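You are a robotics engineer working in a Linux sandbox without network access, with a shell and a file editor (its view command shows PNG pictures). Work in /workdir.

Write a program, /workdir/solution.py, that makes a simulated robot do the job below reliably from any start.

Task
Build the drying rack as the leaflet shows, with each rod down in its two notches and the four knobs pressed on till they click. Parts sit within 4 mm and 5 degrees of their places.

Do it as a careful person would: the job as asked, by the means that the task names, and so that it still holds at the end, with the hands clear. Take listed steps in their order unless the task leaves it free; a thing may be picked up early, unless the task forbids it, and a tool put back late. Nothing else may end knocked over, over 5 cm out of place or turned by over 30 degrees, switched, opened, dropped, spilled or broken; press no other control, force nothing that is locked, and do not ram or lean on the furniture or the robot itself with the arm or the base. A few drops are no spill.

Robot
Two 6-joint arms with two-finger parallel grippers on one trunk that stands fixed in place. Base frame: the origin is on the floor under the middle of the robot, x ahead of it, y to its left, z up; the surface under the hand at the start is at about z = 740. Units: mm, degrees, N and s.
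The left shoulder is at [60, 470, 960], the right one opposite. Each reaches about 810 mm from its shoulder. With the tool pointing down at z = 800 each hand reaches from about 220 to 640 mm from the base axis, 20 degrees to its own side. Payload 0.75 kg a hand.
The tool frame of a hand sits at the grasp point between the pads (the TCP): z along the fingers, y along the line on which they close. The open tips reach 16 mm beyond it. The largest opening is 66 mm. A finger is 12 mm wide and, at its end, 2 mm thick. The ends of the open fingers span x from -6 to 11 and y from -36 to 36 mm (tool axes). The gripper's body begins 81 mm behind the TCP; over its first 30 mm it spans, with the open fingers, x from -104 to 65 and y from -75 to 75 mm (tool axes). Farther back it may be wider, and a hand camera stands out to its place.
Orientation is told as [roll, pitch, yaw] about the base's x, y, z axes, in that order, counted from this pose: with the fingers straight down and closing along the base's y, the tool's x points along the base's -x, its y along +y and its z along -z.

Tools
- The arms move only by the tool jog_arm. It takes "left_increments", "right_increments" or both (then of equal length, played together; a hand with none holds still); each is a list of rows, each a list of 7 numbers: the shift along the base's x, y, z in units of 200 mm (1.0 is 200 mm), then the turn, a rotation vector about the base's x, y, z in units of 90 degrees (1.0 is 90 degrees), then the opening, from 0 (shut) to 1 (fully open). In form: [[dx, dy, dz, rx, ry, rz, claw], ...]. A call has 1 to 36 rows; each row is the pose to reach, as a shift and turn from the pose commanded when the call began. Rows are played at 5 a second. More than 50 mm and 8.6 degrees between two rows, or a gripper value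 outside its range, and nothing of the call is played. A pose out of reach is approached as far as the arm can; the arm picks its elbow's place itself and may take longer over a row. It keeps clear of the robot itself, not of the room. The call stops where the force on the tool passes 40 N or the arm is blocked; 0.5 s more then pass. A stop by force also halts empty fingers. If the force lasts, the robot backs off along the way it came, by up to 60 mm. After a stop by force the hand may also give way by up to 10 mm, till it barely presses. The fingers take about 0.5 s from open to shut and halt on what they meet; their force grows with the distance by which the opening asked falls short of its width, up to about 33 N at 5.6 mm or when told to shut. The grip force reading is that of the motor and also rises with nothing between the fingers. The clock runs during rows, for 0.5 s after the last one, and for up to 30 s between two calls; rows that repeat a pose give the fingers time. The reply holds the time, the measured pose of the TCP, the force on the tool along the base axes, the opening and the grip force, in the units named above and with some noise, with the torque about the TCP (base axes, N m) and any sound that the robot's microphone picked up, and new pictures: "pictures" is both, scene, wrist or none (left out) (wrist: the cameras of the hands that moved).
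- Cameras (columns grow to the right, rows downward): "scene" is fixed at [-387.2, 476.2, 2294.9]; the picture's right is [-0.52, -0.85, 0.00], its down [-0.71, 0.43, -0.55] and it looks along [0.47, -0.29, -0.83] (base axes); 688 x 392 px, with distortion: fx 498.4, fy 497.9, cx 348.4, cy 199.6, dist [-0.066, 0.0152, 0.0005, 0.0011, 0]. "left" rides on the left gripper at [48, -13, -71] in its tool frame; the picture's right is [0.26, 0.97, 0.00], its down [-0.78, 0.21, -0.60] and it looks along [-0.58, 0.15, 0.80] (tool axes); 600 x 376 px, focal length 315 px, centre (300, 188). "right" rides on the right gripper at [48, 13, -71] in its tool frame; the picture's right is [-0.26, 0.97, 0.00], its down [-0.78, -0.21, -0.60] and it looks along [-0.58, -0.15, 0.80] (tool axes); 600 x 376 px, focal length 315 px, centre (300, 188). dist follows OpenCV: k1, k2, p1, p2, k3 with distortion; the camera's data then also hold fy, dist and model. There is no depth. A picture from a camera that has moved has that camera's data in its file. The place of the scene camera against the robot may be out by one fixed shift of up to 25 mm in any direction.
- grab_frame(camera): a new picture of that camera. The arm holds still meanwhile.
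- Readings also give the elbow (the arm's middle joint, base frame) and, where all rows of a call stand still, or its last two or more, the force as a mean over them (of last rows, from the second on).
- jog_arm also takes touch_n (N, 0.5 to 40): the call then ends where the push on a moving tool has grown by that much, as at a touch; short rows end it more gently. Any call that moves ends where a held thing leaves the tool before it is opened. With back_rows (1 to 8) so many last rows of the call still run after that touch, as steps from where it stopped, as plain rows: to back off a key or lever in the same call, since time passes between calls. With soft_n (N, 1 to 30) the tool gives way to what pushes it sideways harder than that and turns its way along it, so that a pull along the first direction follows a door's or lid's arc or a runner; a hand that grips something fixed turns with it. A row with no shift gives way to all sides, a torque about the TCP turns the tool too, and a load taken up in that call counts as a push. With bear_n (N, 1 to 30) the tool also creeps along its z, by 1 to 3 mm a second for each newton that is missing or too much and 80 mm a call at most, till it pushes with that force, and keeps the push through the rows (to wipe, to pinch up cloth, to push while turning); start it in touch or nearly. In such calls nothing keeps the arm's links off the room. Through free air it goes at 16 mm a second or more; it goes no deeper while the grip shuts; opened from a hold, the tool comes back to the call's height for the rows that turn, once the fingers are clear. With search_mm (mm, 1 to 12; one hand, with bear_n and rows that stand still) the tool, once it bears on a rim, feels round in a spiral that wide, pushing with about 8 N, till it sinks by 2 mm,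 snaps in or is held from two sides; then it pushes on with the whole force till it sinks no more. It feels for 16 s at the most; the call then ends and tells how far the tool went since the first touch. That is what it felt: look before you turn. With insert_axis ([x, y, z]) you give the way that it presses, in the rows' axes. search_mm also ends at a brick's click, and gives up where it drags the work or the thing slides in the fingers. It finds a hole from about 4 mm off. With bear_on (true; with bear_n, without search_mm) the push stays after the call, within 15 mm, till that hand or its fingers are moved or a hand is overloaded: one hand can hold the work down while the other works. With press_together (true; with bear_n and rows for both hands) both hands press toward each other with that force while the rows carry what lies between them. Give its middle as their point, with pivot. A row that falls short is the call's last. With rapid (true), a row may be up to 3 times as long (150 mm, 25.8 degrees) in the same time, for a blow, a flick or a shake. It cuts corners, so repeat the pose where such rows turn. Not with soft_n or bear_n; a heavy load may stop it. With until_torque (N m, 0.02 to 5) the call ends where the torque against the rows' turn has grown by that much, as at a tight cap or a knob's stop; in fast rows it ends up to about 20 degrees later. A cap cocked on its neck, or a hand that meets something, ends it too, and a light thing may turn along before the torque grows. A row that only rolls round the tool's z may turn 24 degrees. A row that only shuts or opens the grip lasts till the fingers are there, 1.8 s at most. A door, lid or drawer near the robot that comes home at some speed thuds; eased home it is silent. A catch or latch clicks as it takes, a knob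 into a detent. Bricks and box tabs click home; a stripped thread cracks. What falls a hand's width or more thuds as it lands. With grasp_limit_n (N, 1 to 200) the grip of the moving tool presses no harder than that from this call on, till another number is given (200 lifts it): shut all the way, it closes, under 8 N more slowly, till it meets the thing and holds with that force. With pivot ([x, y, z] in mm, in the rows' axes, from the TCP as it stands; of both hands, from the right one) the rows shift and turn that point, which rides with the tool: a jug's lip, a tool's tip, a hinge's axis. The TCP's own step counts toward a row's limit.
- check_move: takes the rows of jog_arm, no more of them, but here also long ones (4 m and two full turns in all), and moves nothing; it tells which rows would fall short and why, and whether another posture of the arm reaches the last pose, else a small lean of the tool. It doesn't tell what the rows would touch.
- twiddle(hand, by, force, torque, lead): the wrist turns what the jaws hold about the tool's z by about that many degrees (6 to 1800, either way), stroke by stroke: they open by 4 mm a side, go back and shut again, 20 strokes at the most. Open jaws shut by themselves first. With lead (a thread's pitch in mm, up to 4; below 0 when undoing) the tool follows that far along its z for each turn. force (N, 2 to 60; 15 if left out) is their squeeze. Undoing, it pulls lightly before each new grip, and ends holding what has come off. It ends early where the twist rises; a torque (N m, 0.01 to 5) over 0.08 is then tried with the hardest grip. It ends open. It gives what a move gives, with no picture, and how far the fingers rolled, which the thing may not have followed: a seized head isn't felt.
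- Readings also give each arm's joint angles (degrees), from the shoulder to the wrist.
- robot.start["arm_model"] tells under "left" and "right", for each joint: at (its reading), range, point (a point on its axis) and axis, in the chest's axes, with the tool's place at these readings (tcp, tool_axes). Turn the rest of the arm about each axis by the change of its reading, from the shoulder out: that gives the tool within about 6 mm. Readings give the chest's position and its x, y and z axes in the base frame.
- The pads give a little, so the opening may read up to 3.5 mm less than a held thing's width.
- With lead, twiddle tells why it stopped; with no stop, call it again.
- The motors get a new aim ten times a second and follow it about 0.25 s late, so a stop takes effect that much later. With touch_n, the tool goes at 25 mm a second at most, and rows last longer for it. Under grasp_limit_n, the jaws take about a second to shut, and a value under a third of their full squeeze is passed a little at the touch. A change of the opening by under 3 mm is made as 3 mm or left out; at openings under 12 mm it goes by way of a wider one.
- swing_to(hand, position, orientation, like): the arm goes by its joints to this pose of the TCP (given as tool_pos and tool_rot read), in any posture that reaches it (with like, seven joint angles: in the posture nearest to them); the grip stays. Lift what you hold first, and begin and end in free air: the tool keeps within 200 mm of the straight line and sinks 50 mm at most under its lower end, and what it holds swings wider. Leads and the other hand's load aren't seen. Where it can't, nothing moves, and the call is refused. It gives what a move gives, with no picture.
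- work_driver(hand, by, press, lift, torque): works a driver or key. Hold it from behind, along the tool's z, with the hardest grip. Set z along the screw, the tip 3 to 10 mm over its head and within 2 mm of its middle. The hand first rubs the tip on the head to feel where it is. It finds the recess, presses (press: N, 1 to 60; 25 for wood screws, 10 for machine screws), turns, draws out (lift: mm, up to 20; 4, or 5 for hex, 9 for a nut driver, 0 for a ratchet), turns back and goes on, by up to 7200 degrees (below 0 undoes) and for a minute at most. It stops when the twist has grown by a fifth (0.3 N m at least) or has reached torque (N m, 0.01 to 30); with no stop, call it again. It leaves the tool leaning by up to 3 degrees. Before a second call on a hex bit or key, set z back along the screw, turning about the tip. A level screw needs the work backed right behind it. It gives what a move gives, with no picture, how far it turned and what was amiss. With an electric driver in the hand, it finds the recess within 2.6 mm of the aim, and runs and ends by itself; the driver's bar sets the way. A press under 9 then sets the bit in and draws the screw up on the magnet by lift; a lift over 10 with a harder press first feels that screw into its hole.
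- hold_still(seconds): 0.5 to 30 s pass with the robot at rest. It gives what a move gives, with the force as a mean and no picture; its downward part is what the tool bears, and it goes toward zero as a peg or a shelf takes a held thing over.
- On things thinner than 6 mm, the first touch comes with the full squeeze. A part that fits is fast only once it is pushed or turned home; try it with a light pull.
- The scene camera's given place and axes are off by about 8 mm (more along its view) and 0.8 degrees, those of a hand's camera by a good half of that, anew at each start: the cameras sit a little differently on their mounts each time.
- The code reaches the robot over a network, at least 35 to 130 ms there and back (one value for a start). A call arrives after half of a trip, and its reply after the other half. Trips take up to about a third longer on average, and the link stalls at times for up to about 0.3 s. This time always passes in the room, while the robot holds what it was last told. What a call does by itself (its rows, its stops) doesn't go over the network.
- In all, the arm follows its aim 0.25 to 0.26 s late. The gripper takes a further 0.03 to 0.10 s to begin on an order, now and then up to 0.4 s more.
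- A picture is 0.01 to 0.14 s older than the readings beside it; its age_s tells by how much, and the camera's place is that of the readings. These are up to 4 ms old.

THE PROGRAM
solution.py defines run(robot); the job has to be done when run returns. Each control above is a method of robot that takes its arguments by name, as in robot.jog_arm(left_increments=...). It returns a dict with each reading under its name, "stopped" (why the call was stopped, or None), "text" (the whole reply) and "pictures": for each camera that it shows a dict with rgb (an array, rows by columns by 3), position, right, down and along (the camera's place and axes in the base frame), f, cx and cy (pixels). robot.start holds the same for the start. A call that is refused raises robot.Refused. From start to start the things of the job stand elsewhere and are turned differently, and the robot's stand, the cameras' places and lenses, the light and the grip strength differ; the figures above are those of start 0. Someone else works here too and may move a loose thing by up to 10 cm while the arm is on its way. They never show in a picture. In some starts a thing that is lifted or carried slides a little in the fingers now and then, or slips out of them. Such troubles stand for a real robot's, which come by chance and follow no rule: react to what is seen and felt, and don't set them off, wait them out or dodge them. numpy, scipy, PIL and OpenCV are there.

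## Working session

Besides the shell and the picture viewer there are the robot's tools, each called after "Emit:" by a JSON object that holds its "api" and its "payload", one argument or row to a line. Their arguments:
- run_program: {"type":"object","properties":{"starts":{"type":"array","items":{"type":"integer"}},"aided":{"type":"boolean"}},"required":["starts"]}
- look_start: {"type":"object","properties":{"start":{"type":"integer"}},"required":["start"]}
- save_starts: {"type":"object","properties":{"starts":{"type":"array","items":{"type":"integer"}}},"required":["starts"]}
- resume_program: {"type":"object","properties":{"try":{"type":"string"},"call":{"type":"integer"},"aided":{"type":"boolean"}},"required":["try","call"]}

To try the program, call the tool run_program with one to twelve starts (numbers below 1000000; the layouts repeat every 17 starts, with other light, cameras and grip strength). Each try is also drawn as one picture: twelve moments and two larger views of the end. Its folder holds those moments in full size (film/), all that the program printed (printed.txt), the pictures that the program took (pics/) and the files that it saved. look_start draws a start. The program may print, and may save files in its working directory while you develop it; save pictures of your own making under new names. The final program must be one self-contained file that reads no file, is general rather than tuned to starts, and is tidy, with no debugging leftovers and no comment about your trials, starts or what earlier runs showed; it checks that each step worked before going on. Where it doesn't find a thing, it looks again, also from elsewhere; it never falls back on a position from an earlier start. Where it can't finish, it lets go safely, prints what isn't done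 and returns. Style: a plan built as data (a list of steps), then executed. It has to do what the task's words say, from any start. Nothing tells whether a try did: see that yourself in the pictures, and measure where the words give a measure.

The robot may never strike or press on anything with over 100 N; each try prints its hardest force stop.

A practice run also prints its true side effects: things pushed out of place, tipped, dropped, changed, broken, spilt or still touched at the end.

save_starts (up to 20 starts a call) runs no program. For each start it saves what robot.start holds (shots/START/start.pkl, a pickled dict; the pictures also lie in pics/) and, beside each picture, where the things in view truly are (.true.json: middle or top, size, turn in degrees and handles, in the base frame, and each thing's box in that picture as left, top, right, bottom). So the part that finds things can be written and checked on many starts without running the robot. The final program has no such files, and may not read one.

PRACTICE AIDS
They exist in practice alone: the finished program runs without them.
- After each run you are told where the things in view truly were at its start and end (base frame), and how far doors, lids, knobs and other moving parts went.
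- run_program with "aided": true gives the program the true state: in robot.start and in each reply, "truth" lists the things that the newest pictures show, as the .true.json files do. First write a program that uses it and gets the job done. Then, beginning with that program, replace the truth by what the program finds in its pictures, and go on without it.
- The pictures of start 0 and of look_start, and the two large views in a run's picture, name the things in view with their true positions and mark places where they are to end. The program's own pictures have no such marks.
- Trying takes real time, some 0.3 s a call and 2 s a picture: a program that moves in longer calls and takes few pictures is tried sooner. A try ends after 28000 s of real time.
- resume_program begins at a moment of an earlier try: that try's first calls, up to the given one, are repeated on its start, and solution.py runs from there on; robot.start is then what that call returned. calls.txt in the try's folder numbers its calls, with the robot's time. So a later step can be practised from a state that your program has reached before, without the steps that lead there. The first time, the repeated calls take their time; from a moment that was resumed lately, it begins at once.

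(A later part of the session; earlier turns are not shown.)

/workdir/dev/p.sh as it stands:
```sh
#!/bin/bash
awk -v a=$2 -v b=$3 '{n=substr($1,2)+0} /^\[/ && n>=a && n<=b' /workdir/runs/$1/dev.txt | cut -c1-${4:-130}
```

Emit:
{"api": "run_program", "payload": {
  "starts": [0,1,4,5,8,11,13,15]
}}

```text
start 0: the program ran to its end; ended at 1415 s after 761 calls; force stops 0; side effects: none; picture: runs/017_start0/film.png
truly, at the start (base frame, mm): rack base middle [397.0, -33.0, 760.0], turned -90.0 degrees; rack post middle [355.0, 349.0, 756.0], turned -90.0 degrees; rack post middle [355.0, 299.0, 756.0], turned -90.0 degrees; rack post middle [355.0, 249.0, 756.0], turned -90.0 degrees; rack post middle [355.0, 199.0, 756.0], turned -90.0 degrees; notched rail middle [485.0, 275.0, 758.0], turned 0.0 degrees; notched rail middle [533.0, 275.0, 758.0], turned 0.0 degrees; drying rod middle [425.0, -238.0, 754.0], turned -90.0 degrees; drying rod middle [425.0, -282.0, 754.0], turned -90.0 degrees; drying rod middle [425.0, -326.0, 754.0], turned -90.0 degrees; drying rod middle [425.0, -370.0, 754.0], turned -90.0 degrees; drying rod middle [425.0, -414.0, 754.0], turned -90.0 degrees; post knob middle [627.0, 367.0, 750.0], turned -128.0 degrees; post knob middle [613.0, 278.0, 751.0], turned -77.0 degrees; post knob middle [744.0, 233.0, 750.0], turned -59.0 degrees; post knob middle [641.0, 217.0, 750.0], turned 175.0 degrees
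truly, at the end (base frame, mm): rack base middle [397.0, -33.0, 760.0], turned -90.0 degrees; rack post middle [488.0, -163.0, 853.0], turned -173.0 degrees; rack post middle [308.0, -164.0, 853.0], turned -169.0 degrees; rack post middle [487.0, 97.0, 853.0], turned -124.0 degrees; rack post middle [307.0, 97.0, 853.0], turned -139.0 degrees; notched rail middle [397.0, 97.0, 928.0], turned 90.0 degrees; notched rail middle [399.0, -164.0, 928.0], turned 90.0 degrees; drying rod middle [365.0, -35.0, 933.0], turned -180.0 degrees; drying rod middle [398.0, -32.0, 933.0], turned 0.0 degrees; drying rod middle [430.0, -35.0, 933.0], turned 0.0 degrees; drying rod middle [462.0, -35.0, 933.0], turned 0.0 degrees; drying rod middle [469.0, -8.0, 764.0], turned 11.0 degrees; post knob middle [308.0, -164.0, 949.0], turned -158.0 degrees; post knob middle [488.0, -164.0, 949.0], turned -72.0 degrees; post knob middle [307.0, 97.0, 949.0], turned -72.0 degrees; post knob middle [487.0, 97.0, 949.0], turned 177.0 degrees
556 Trying again to fit the rod at 64.0: the other hand does not make out the rod
589 Trying again to fit the rod at 64.0: the rod is not in its seat
748 Trying again to fit the rod at -64.0: no hand can get hold of a rod
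750 Trying again to fit the rod at -64.0: no hand can get hold of a rod
752 Trying again to fit the rod at -64.0: no hand can get hold of a rod
754 Trying again to fit the rod at -64.0: no hand can get hold of a rod
756 Trying again to fit the rod at -64.0: no hand can get hold of a rod
758 Trying again to fit the rod at -64.0: no hand can get hold of a rod
760 Trying again to fit the rod at -64.0: no hand can get hold of a rod
Not done: fit the rod at -64.0; inspect the rack
calls 761 real 1704 robot 1568 sim 1411.7

start 1: the program ran to its end; ended at 1631 s after 919 calls; force stops 0; side effects: none; picture: runs/017_start1/film.png
truly, at the start (base frame, mm): rack base middle [495.0, 4.0, 760.0], turned -89.0 degrees; rack post middle [405.0, 399.0, 756.0], turned -90.0 degrees; rack post middle [405.0, 349.0, 756.0], turned -90.0 degrees; rack post middle [405.0, 299.0, 756.0], turned -90.0 degrees; rack post middle [405.0, 249.0, 756.0], turned -90.0 degrees; notched rail middle [535.0, 325.0, 758.0], turned 0.0 degrees; notched rail middle [583.0, 325.0, 758.0], turned 0.0 degrees; drying rod middle [475.0, -188.0, 754.0], turned -90.0 degrees; drying rod middle [475.0, -232.0, 754.0], turned -90.0 degrees; drying rod middle [475.0, -276.0, 754.0], turned -90.0 degrees; drying rod middle [475.0, -320.0, 754.0], turned -90.0 degrees; drying rod middle [475.0, -364.0, 754.0], turned -90.0 degrees; post knob middle [624.0, 384.0, 758.0], turned -23.0 degrees; post knob middle [676.0, 303.0, 750.0], turned 98.0 degrees; post knob middle [695.0, 356.0, 750.0], turned 106.0 degrees; post knob middle [716.0, 438.0, 750.0], turned 127.0 degrees
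truly, at the end (base frame, mm): rack base middle [495.0, 4.0, 760.0], turned -89.0 degrees; rack post middle [588.0, -124.0, 853.0], turned -171.0 degrees; rack post middle [408.0, -128.0, 853.0], turned -158.0 degrees; rack post middle [582.0, 136.0, 853.0], turned -113.0 degrees; rack post middle [402.0, 132.0, 853.0], turned -129.0 degrees; notched rail middle [499.0, -126.0, 928.0], turned 92.0 degrees; notched rail middle [493.0, 135.0, 928.0], turned 91.0 degrees; drying rod middle [432.0, 4.0, 933.0], turned 2.0 degrees; drying rod middle [527.0, 6.0, 933.0], turned 1.0 degrees; drying rod middle [559.0, 6.0, 933.0], turned 1.0 degrees; drying rod middle [464.0, 5.0, 933.0], turned 1.0 degrees; drying rod middle [495.0, 5.0, 933.0], turned 1.0 degrees; post knob middle [588.0, -124.0, 949.0], turned 9.0 degrees; post knob middle [403.0, 133.0, 949.0], turned 68.0 degrees; post knob middle [408.0, -129.0, 949.0], turned 11.0 degrees; post knob middle [582.0, 136.0, 949.0], turned 96.0 degrees
395 Trying again to fit the knob at (-1, -1): a knob is not where it was
608 Trying again to fit the rod at 64.0: the rod does not go in
842 Trying again to fit the rod at -32.0: the rod does not go in
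The rack is built.
calls 919 real 2047 robot 1922 sim 1631.2

start 4: the program ran to its end; ended at 1676 s after 912 calls; force stops 0; side effects: none; picture: runs/017_start4/film.png
truly, at the start (base frame, mm): rack base middle [406.0, -96.0, 760.0], turned -90.0 degrees; rack post middle [305.0, 299.0, 756.0], turned -90.0 degrees; rack post middle [305.0, 249.0, 756.0], turned -90.0 degrees; rack post middle [305.0, 199.0, 756.0], turned -90.0 degrees; rack post middle [305.0, 149.0, 756.0], turned -90.0 degrees; notched rail middle [435.0, 225.0, 758.0], turned 0.0 degrees; notched rail middle [483.0, 225.0, 758.0], turned 0.0 degrees; drying rod middle [375.0, -288.0, 754.0], turned -90.0 degrees; drying rod middle [375.0, -332.0, 754.0], turned -90.0 degrees; drying rod middle [375.0, -376.0, 754.0], turned -90.0 degrees; drying rod middle [375.0, -420.0, 754.0], turned -90.0 degrees; drying rod middle [375.0, -464.0, 754.0], turned -90.0 degrees; post knob middle [568.0, 310.0, 750.0], turned -101.0 degrees; post knob middle [697.0, 152.0, 750.0], turned 172.0 degrees; post knob middle [597.0, 244.0, 750.0], turned 138.0 degrees; post knob middle [562.0, 73.0, 750.0], turned 148.0 degrees
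truly, at the end (base frame, mm): rack base middle [331.0, -68.0, 760.0], turned -87.0 degrees; rack post middle [428.0, -193.0, 853.0], turned -171.0 degrees; rack post middle [248.0, -202.0, 853.0], turned -113.0 degrees; rack post middle [415.0, 67.0, 853.0], turned -129.0 degrees; rack post middle [235.0, 58.0, 853.0], turned -170.0 degrees; notched rail middle [325.0, 62.0, 928.0], turned 93.0 degrees; notched rail middle [337.0, -198.0, 928.0], turned -87.0 degrees; drying rod middle [267.0, -71.0, 933.0], turned 2.0 degrees; drying rod middle [299.0, -69.0, 933.0], turned 3.0 degrees; drying rod middle [331.0, -67.0, 933.0], turned 3.0 degrees; drying rod middle [396.0, -64.0, 933.0], turned 3.0 degrees; drying rod middle [363.0, -66.0, 933.0], turned 3.0 degrees; post knob middle [428.0, -194.0, 949.0], turned -71.0 degrees; post knob middle [235.0, 58.0, 949.0], turned 113.0 degrees; post knob middle [248.0, -202.0, 949.0], turned 123.0 degrees; post knob middle [415.0, 67.0, 949.0], turned 162.0 degrees
42 Trying again to get bearings: the base is not where it was
622 Trying again to fit the rod at 64.0: the rod does not sit right
821 Trying again to inspect the rack: the post at (-1, 1) is out of its place
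836 Trying again to inspect the rack: the post at (-1, 1) is out of its place
851 Trying again to inspect the rack: the post at (-1, 1) is out of its place
866 Trying again to inspect the rack: the post at (-1, 1) is out of its place
881 Trying again to inspect the rack: the post at (1, 1) is out of its place
896 Trying again to inspect the rack: the post at (1, 1) is out of its place
911 Trying again to inspect the rack: the post at (1, 1) is out of its place
Not done: inspect the rack
calls 912 real 1930 robot 1806 sim 1676.4

start 5: the program ran to its end; ended at 1377 s after 763 calls; force stops 0; side effects: none; picture: runs/017_start5/film.png
truly, at the start (base frame, mm): rack base middle [407.0, -97.0, 760.0], turned -90.0 degrees; rack post middle [305.0, 299.0, 756.0], turned -90.0 degrees; rack post middle [305.0, 249.0, 756.0], turned -90.0 degrees; rack post middle [305.0, 199.0, 756.0], turned -90.0 degrees; rack post middle [305.0, 149.0, 756.0], turned -90.0 degrees; notched rail middle [435.0, 225.0, 758.0], turned 0.0 degrees; notched rail middle [483.0, 225.0, 758.0], turned 0.0 degrees; drying rod middle [375.0, -288.0, 754.0], turned -90.0 degrees; drying rod middle [375.0, -332.0, 754.0], turned -90.0 degrees; drying rod middle [375.0, -376.0, 754.0], turned -90.0 degrees; drying rod middle [375.0, -420.0, 754.0], turned -90.0 degrees; drying rod middle [375.0, -464.0, 754.0], turned -90.0 degrees; post knob middle [580.0, 321.0, 750.0], turned -16.0 degrees; post knob middle [715.0, 206.0, 750.0], turned 123.0 degrees; post knob middle [605.0, 213.0, 750.0], turned 25.0 degrees; post knob middle [581.0, 215.0, 753.0], turned -108.0 degrees
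truly, at the end (base frame, mm): rack base middle [407.0, -97.0, 760.0], turned -90.0 degrees; rack post middle [317.0, -227.0, 853.0], turned -140.0 degrees; rack post middle [497.0, -227.0, 853.0], turned -174.0 degrees; rack post middle [497.0, 34.0, 853.0], turned -124.0 degrees; rack post middle [317.0, 33.0, 853.0], turned -155.0 degrees; notched rail middle [407.0, -227.0, 928.0], turned -90.0 degrees; notched rail middle [406.0, 33.0, 928.0], turned 91.0 degrees; drying rod middle [343.0, -98.0, 933.0], turned 0.0 degrees; drying rod middle [374.0, -97.0, 933.0], turned 0.0 degrees; drying rod middle [406.0, -97.0, 933.0], turned 0.0 degrees; drying rod middle [439.0, -96.0, 933.0], turned 0.0 degrees; drying rod middle [471.0, -95.0, 933.0], turned 0.0 degrees; post knob middle [497.0, -227.0, 949.0], turned 13.0 degrees; post knob middle [497.0, 34.0, 949.0], turned 108.0 degrees; post knob middle [317.0, -227.0, 949.0], turned -20.0 degrees; post knob middle [317.0, 33.0, 949.0], turned 89.0 degrees
The rack is built.
calls 763 real 1677 robot 1563 sim 1376.7

start 8: the program ran to its end; ended at 480 s after 253 calls; force stops 0; side effects: none; picture: runs/017_start8/film.png
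truly, at the start (base frame, mm): rack base middle [394.0, 14.0, 760.0], turned -90.0 degrees; rack post middle [305.0, 399.0, 756.0], turned -90.0 degrees; rack post middle [305.0, 349.0, 756.0], turned -90.0 degrees; rack post middle [305.0, 299.0, 756.0], turned -90.0 degrees; rack post middle [305.0, 249.0, 756.0], turned -90.0 degrees; notched rail middle [435.0, 325.0, 758.0], turned 0.0 degrees; notched rail middle [483.0, 325.0, 758.0], turned 0.0 degrees; drying rod middle [375.0, -188.0, 754.0], turned -90.0 degrees; drying rod middle [375.0, -232.0, 754.0], turned -90.0 degrees; drying rod middle [375.0, -276.0, 754.0], turned -90.0 degrees; drying rod middle [375.0, -320.0, 754.0], turned -90.0 degrees; drying rod middle [375.0, -364.0, 754.0], turned -90.0 degrees; post knob middle [584.0, 392.0, 750.0], turned -159.0 degrees; post knob middle [569.0, 344.0, 752.0], turned 163.0 degrees; post knob middle [530.0, 300.0, 758.0], turned -90.0 degrees; post knob middle [607.0, 280.0, 750.0], turned 147.0 degrees
truly, at the end (base frame, mm): rack base middle [394.0, 14.0, 760.0], turned -90.0 degrees; rack post middle [483.0, 145.0, 853.0], turned -126.0 degrees; rack post middle [406.0, -29.0, 766.0], turned -100.0 degrees; rack post middle [485.0, -115.0, 853.0], turned -155.0 degrees; rack post middle [305.0, -117.0, 853.0], turned -171.0 degrees; notched rail middle [435.0, 325.0, 758.0], turned 0.0 degrees; notched rail middle [483.0, 325.0, 758.0], turned 0.0 degrees; drying rod middle [375.0, -188.0, 754.0], turned -90.0 degrees; drying rod middle [375.0, -232.0, 754.0], turned -90.0 degrees; drying rod middle [375.0, -276.0, 754.0], turned -90.0 degrees; drying rod middle [375.0, -320.0, 754.0], turned -90.0 degrees; drying rod middle [375.0, -364.0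, 754.0], turned -90.0 degrees; post knob middle [584.0, 392.0, 750.0], turned -159.0 degrees; post knob middle [569.0, 344.0, 752.0], turned 163.0 degrees; post knob middle [530.0, 300.0, 758.0], turned -90.0 degrees; post knob middle [607.0, 280.0, 750.0], turned 147.0 degrees
139 Trying again to fit the post at (-1, -1): the left arm was stopped: stopped in row 17 (left hand): the held thing left the tool; the commanded pose is now the measured one
139 Trying again to fit the post at (-1, -1): the post has slipped out
240 Trying again to fit the post at (-1, 1): no hand can get hold of a post
242 Trying again to fit the post at (-1, 1): no hand can get hold of a post
244 Trying again to fit the post at (-1, 1): no hand can get hold of a post
246 Trying again to fit the post at (-1, 1): no hand can get hold of a post
248 Trying again to fit the post at (-1, 1): no hand can get hold of a post
250 Trying again to fit the post at (-1, 1): no hand can get hold of a post
252 Trying again to fit the post at (-1, 1): no hand can get hold of a post
Not done: fit the post at (-1, 1); fit the rail at -1; fit the rail at 1; fit the knob at (1, -1); fit the knob at (-1, -1); fit the knob at (1, 1); fit the knob at (-1, 1); fit the rod at 64.0; fit the rod at 32.0; fit the rod at 0.0; fit the rod at -32.0; fit the rod at -64.0; inspect the rack
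calls 253 real 592 robot 503 sim 476.6

start 11: the program ran to its end; ended at 1445 s after 788 calls; force stops 0; side effects: none; picture: runs/017_start11/film.png
truly, at the start (base frame, mm): rack base middle [377.0, 18.0, 760.0], turned -90.0 degrees; rack post middle [305.0, 399.0, 756.0], turned -90.0 degrees; rack post middle [305.0, 349.0, 756.0], turned -90.0 degrees; rack post middle [305.0, 299.0, 756.0], turned -90.0 degrees; rack post middle [305.0, 249.0, 756.0], turned -90.0 degrees; notched rail middle [435.0, 325.0, 758.0], turned 0.0 degrees; notched rail middle [483.0, 325.0, 758.0], turned 0.0 degrees; drying rod middle [375.0, -188.0, 754.0], turned -90.0 degrees; drying rod middle [375.0, -232.0, 754.0], turned -90.0 degrees; drying rod middle [375.0, -276.0, 754.0], turned -90.0 degrees; drying rod middle [375.0, -320.0, 754.0], turned -90.0 degrees; drying rod middle [375.0, -364.0, 754.0], turned -90.0 degrees; post knob middle [562.0, 435.0, 751.0], turned -102.0 degrees; post knob middle [530.0, 350.0, 758.0], turned -90.0 degrees; post knob middle [580.0, 373.0, 750.0], turned -64.0 degrees; post board middle [375.0, 325.0, 746.0], turned -90.0 degrees
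truly, at the end (base frame, mm): rack base middle [377.0, 18.0, 760.0], turned -90.0 degrees; rack post middle [286.0, 147.0, 853.0], turned -160.0 degrees; rack post middle [287.0, -113.0, 853.0], turned -161.0 degrees; rack post middle [467.0, -112.0, 853.0], turned -159.0 degrees; rack post middle [466.0, 148.0, 853.0], turned -125.0 degrees; notched rail middle [377.0, -113.0, 928.0], turned -90.0 degrees; notched rail middle [377.0, 147.0, 928.0], turned 90.0 degrees; drying rod middle [313.0, 16.0, 933.0], turned 0.0 degrees; drying rod middle [344.0, 16.0, 933.0], turned 0.0 degrees; drying rod middle [377.0, 17.0, 933.0], turned 0.0 degrees; drying rod middle [409.0, 17.0, 933.0], turned 0.0 degrees; drying rod middle [441.0, 17.0, 933.0], turned 0.0 degrees; post knob middle [467.0, -112.0, 949.0], turned -93.0 degrees; post knob middle [287.0, -113.0, 949.0], turned -119.0 degrees; post knob middle [466.0, 148.0, 949.0], turned -95.0 degrees; post knob middle [287.0, 147.0, 949.0], turned 104.0 degrees
The rack is built.
calls 788 real 1782 robot 1664 sim 1445.4

start 13: the program ran to its end; ended at 1362 s after 760 calls; force stops 0; side effects: none; picture: runs/017_start13/film.png
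truly, at the start (base frame, mm): rack base middle [396.0, -135.0, 760.0], turned -89.0 degrees; rack post middle [305.0, 249.0, 756.0], turned -90.0 degrees; rack post middle [305.0, 199.0, 756.0], turned -90.0 degrees; rack post middle [305.0, 149.0, 756.0], turned -90.0 degrees; rack post middle [305.0, 99.0, 756.0], turned -90.0 degrees; notched rail middle [435.0, 175.0, 758.0], turned 0.0 degrees; notched rail middle [483.0, 175.0, 758.0], turned 0.0 degrees; drying rod middle [370.0, -340.0, 754.0], turned -89.0 degrees; drying rod middle [371.0, -384.0, 754.0], turned -89.0 degrees; drying rod middle [371.0, -428.0, 754.0], turned -89.0 degrees; drying rod middle [372.0, -472.0, 754.0], turned -89.0 degrees; drying rod middle [372.0, -516.0, 754.0], turned -89.0 degrees; post knob middle [616.0, 167.0, 750.0], turned -48.0 degrees; post knob middle [559.0, 251.0, 751.0], turned 88.0 degrees; post knob middle [563.0, 110.0, 751.0], turned -92.0 degrees; post knob middle [676.0, 253.0, 750.0], turned 150.0 degrees
truly, at the end (base frame, mm): rack base middle [396.0, -135.0, 760.0], turned -89.0 degrees; rack post middle [489.0, -263.0, 853.0], turned 172.0 degrees; rack post middle [308.0, -267.0, 853.0], turned -127.0 degrees; rack post middle [484.0, -3.0, 853.0], turned -126.0 degrees; rack post middle [304.0, -6.0, 853.0], turned -156.0 degrees; notched rail middle [399.0, -265.0, 928.0], turned 91.0 degrees; notched rail middle [395.0, -5.0, 928.0], turned 91.0 degrees; drying rod middle [333.0, -134.0, 933.0], turned 1.0 degrees; drying rod middle [365.0, -135.0, 933.0], turned 1.0 degrees; drying rod middle [397.0, -134.0, 933.0], turned 1.0 degrees; drying rod middle [461.0, -133.0, 933.0], turned 1.0 degrees; drying rod middle [429.0, -134.0, 933.0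], turned 1.0 degrees; post knob middle [484.0, -3.0, 949.0], turned -34.0 degrees; post knob middle [489.0, -264.0, 949.0], turned -36.0 degrees; post knob middle [308.0, -267.0, 949.0], turned -93.0 degrees; post knob middle [304.0, -6.0, 949.0], turned 105.0 degrees
The rack is built.
calls 760 real 1655 robot 1526 sim 1361.9

start 15: the program ran to its end; ended at 1561 s after 829 calls; force stops 0; side effects: none; picture: runs/017_start15/film.png
truly, at the start (base frame, mm): rack base middle [444.0, -84.0, 760.0], turned -91.0 degrees; rack post middle [355.0, 299.0, 756.0], turned -90.0 degrees; rack post middle [355.0, 249.0, 756.0], turned -90.0 degrees; rack post middle [355.0, 199.0, 756.0], turned -90.0 degrees; rack post middle [355.0, 149.0, 756.0], turned -90.0 degrees; notched rail middle [485.0, 225.0, 758.0], turned 0.0 degrees; notched rail middle [533.0, 225.0, 758.0], turned 0.0 degrees; drying rod middle [425.0, -288.0, 754.0], turned -90.0 degrees; drying rod middle [425.0, -332.0, 754.0], turned -90.0 degrees; drying rod middle [425.0, -376.0, 754.0], turned -90.0 degrees; drying rod middle [425.0, -420.0, 754.0], turned -90.0 degrees; drying rod middle [425.0, -464.0, 754.0], turned -90.0 degrees; post knob middle [731.0, 270.0, 750.0], turned 135.0 degrees; post knob middle [750.0, 323.0, 750.0], turned 9.0 degrees; post knob middle [635.0, 248.0, 750.0], turned -137.0 degrees; post knob middle [590.0, 194.0, 758.0], turned -76.0 degrees
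truly, at the end (base frame, mm): rack base middle [444.0, -84.0, 760.0], turned -91.0 degrees; rack post middle [532.0, -215.0, 853.0], turned -171.0 degrees; rack post middle [352.0, -213.0, 853.0], turned -158.0 degrees; rack post middle [535.0, 44.0, 853.0], turned -125.0 degrees; rack post middle [355.0, 47.0, 853.0], turned -140.0 degrees; notched rail middle [443.0, -215.0, 928.0], turned 89.0 degrees; notched rail middle [445.0, 45.0, 928.0], turned 89.0 degrees; drying rod middle [380.0, -83.0, 933.0], turned 179.0 degrees; drying rod middle [412.0, -83.0, 933.0], turned -1.0 degrees; drying rod middle [444.0, -84.0, 933.0], turned -1.0 degrees; drying rod middle [476.0, -86.0, 933.0], turned -1.0 degrees; drying rod middle [508.0, -85.0, 933.0], turned -1.0 degrees; post knob middle [535.0, 44.0, 949.0], turned 122.0 degrees; post knob middle [355.0, 47.0, 949.0], turned -21.0 degrees; post knob middle [352.0, -213.0, 950.0], turned -146.0 degrees; post knob middle [532.0, -215.0, 949.0], turned -34.0 degrees
697 Trying again to fit the rod at -64.0: the right arm has no free way
737 Trying again to inspect the rack: the post at (-1, -1) is out of its place
752 Trying again to inspect the rack: the post at (-1, -1) is out of its place
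767 Trying again to inspect the rack: the post at (-1, -1) is out of its place
782 Trying again to inspect the rack: the post at (-1, -1) is out of its place
797 Trying again to inspect the rack: the post at (-1, -1) is out of its place
813 Trying again to inspect the rack: the post at (-1, -1) is out of its place
828 Trying again to inspect the rack: the post at (-1, -1) is out of its place
Not done: inspect the rack
calls 829 real 1828 robot 1700 sim 1560.5
```

```bash
cd /workdir; sort -k2 -n /tmp/mem.txt | tail -1; cp -r src src_v3; dev/p.sh 017_start0 538 592 150 | grep -v -E "travel"
```

```text
[538 1242s]   jog l 5r [306.3 100.  957.7] F [-0.7  2.8 11.3] gap 20.9 push 24 heard: snap
[539 1247s]   jog l 11r [306.6  99.6 959.1] F [-0.8  0.2  3.2] gap 20.9 
[539 1247s] LOWERED left -1.4 [ 0.  -1.3 -0.  -0.  -0.   0.2]
[540 1249s]   jog l 3r [305.7  99.5 957.7] F [ 0.5 -0.4  1.5] gap 36.1 
[541 1251s]   jog l 8r [278.5 114.7 989.4] F [-0.1 -3.9 -1.7] gap 36.1 
[542 1251s]   look right bas-2:0.91 pos1:0.91 rai5:0.88 kno9:1.00
[543 1252s]   look left bas-2:0.94 pos0:1.00 pos2:0.90 rai4:0.81 rai5:0.86 kno9:1.00
[544 1256s]   jog r 29r [ 333.5 -469.6 1092.7] F [ 1.9 -1.1  0.6] gap 66.0 
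[545 1259s]   jog l 15r [ 330.4  467.8 1095.6] F [ 0.1 -0.1 -2. ] gap 36.1 
[545 1259s]    fitted knob (-1, 1) [-90.4 129.8 208.4] [ 0.5 -0.8 57.3]
[545 1259s] STEP 12 fit the rod at 64.0 base [400.9 -30.4 740. ] sim 1034 robot 1146s
[546 1259s]   look scene bas-2:0.90 lea-1:1.00
[546 1266s] TAKE right rod10 cost 0.6 q [  8.9  27.1 113.9  -0.   38.9   8.8] part [ 430.6 -411.4  755.1] [10.  0.  0.]
[547 1270s]   jog r 3r [ 332.3 -470.4 1091.9] F [1.8 1.2 0.9] gap 26.0 
[548 1272s]   jog r 11r [ 434.5 -410.5  810.8] F [ 0.5 -1.1  0.8] gap 26.0 
[549 1273s]   look right rod10:1.00 rod12:1.00 rod14:1.00
[550 1274s]   jog r 6r [ 433.9 -409.6  780.1] F [-0.9 -0.3  0.5] gap 26.0 
[550 1274s]  settle right miss [-0.2 -1.1  0.6] [-0.2  0.1 -0.3]
[551 1275s]   look right rod10:0.99 rod12:1.00 rod14:1.00
[552 1276s]   jog r 6r [ 433.4 -412.   765.8] F [ 1.1 -0.5  0.9] gap 26.0 
[552 1276s]  settle right miss [0.5 1.2 0.6] [ 0.  -0.1  0.1]
[553 1277s]   jog r 3r [ 433.1 -411.7  765.3] F [ 1.  -0.4  5.9] gap 10.3 
[554 1280s]   jog r 7r [ 433.  -411.8  804.8] F [ 0.6  0.6 -1.7] gap 10.3 
[555 1280s]   look right rod10:0.29 rod12:1.00 rod14:1.00
[555 1280s]     held [ 2.6  0.  10.6] [-57.3   0.   -0. ] sd vs base [1.4 0.6 1.2 1.  2.4 1. ]
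[556 1282s]   jog l 3r [ 330.4  467.7 1098.8] F [1.1 0.  0.3] gap 66.0 
[556 1282s] MISHAP the other hand does not make out the rod
[556 1282s] STEP 12 fit the rod at 64.0 base [400.9 -30.3 740. ] sim 1054 robot 1162s
[557 1285s]   jog r 11r [ 331.4 -468.8 1096.2] F [ 0.9 -0.2 -2.1] gap 10.3 
[558 1285s]   look scene bas-2:0.91 lea-1:1.00
[559 1286s]   look right rod10:0.58 rod11:1.00 rod12:1.00 rod13:1.00 rod14:1.00
[559 1286s]     held [34.4 -0.8 18.3] [-57.1   0.6   4.3] sd vs base [3.4 0.6 1.5 3.1 0.6 0.8]
[560 1287s]   look scene bas-2:0.89 lea-1:1.00
[561 1288s]   look scene bas-2:0.91 lea-1:1.00
[562 1293s]   jog r 21r [447.8   4.8 978.7] F [-2.  -3.7 -0.5] gap 10.3 
[563 1294s]   look right bas-2:0.93 lea-1:0.70 pos2:1.00 kno7:0.66 rod10:0.81
[563 1294s]     held [23.6 -0.9 15. ] [-57.    0.8  -5.6] sd vs base [1.7 3.2 1.2 0.7 3.2 0.8]
[564 1298s]   jog l 15r [ 452.4  104.3 1063.4] F [-3.6  1.2 -0.8] gap 66.0 
[565 1299s]   look left bas-2:0.84 pos1:1.00 pos2:1.00 rai4:0.63 rai5:0.77 kno7:0.87 kno8:1.00 rod10:0.73
[565 1299s]     held [25.3  0.7 11.2] [-57.1  -2.8  -3.9] sd vs base [0.3 0.4 0.8 0.4 3.5 0.5]
[566 1307s]   jog l 36r [288.6 109.3 993.9] F [-0.2  2.9 -0.4] gap 66.0 
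[567 1309s]   jog l 6r [ 240.2   40.6 1019.9] F [0.5 1.8 0.5] gap 66.0 
[568 1310s]   look left bas-2:0.97 pos0:1.00 pos3:0.96 rai4:0.96 rai5:0.73 kno7:0.81 rod10:0.20
[568 1310s]     held [25.3  0.7 11.2] [-57.1  -2.8  -3.9] sd vs base [0.3 0.4 0.8 0.4 3.5 0.5]
[569 1313s]   jog r 9r [457.3  -2.7 957.8] F [-2.3 -4.  -0.2] gap 10.6 
[570 1316s]   jog r 5r [457.7  -3.8 952.8] F [ 0.  -0.6  1.6] gap 10.6 
[571 1316s]   look left bas-2:0.96 pos0:1.00 pos3:0.96 rai4:0.85 rai5:0.57 rod10:0.14
[571 1316s]     held [25.3  0.7 11.2] [-57.1  -2.8  -3.9] sd vs base [0.6 0.7 0.9 0.3 3.6 0.2]
[571 1316s] LOWER [-0.1 -0.  13.9  0.7  0.  -0.2] goal [457.8  -3.8 938.9]
[572 1320s]   jog r 5r [457.2  -4.3 948.2] F [0.5 1.9 2.4] gap 10.6 
[573 1323s]   jog r 5r [458.5  -2.3 947.4] F [ 0.2 -0.4  1.7] gap 10.6 
[574 1326s]   jog r 4r [457.6  -3.6 945.6] F [-1.6 -3.6  1.8] gap 10.6 push 3
[575 1329s]   jog r 3r [458.1  -6.4 941.4] F [1.  1.4 3.3] gap 10.8 push 3
[576 1331s]   jog r 3r [460.1  -6.8 939.9] F [4.7 6.5 1.6] gap 10.8 push 3
[577 1335s]   jog r 4r [460.   -7.6 939.5] F [ 1.   0.  -0.1] gap 10.8 push 3
[578 1338s]   jog r 4r [460.3  -7.2 939.9] F [ 0.6 -1.1  2.1] gap 10.8 
[578 1338s] LOWERED left 0.6 [ 2.6 -3.5  1.   1.5 -0.3 -0.9]
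[579 1340s]   jog r 3r [457.9  -5.3 936. ] F [-1.1 -2.9 -0.7] gap 25.8 
[580 1342s]   jog r 8r [423.1  -3.8 965.8] F [2.9 5.  0. ] gap 25.8 
[581 1343s]   look left bas-2:0.91 pos0:1.00 pos3:1.00 rai4:0.79 rai5:0.84 kno7:1.00 rod10:0.55
[582 1344s]   look right bas-2:0.93 lea-1:1.00 rai5:0.90 kno7:1.00 rod10:0.07
[583 1347s]   jog r 19r [ 329.7 -469.  1093.2] F [2.3 0.  0.6] gap 25.8 
[584 1348s]   jog l 6r [340.7   4.2 998.9] F [0.4 2.3 0.4] gap 66.0 
[585 1349s]   look left bas-2:0.89 pos0:0.97 rai4:0.87 rai5:0.82 kno7:1.00 kno8:0.98 rod10:0.16 rod11:1.00
[586 1351s]   jog l 17r [ 460.    57.  1049.6] F [-4.   2.6 -1.4] gap 66.0 
[587 1352s]   look left bas-2:0.92 pos0:1.00 pos3:0.70 rai4:0.91 rai5:0.84 kno6:0.95 kno7:1.00 kno8:1.00 rod10:0.20
[588 1356s]   jog l 26r [ 505.9   82.2 1015.3] F [-2.3  0.9 -0.2] gap 66.0 
[589 1356s]   look left bas-2:0.90 pos0:0.97 pos1:0.96 pos3:0.70 rai4:0.96 rai5:0.94 kno7:1.00 kno9:1.00 rod10:0.28 rod11:1.00
[589 1356s]  FORGET rod 10
[589 1356s] MISHAP the rod is not in its seat
[589 1356s] STEP 12 fit the rod at 64.0 base [400.7 -30.3 740. ] sim 1112 robot 1234s
[590 1361s]   jog l 34r [ 333.5  469.4 1093.8] F [ 2.3 -0.6  2.1] gap 66.0 
[591 1362s]   look scene bas-2:0.85 lea-1:1.00
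[592 1363s]   jog r 3r [ 327.9 -469.2 1092.2] F [ 1.6 -0.5  0.4] gap 65.8 sort: cannot read: /tmp/mem.txt: No such file or directory
```

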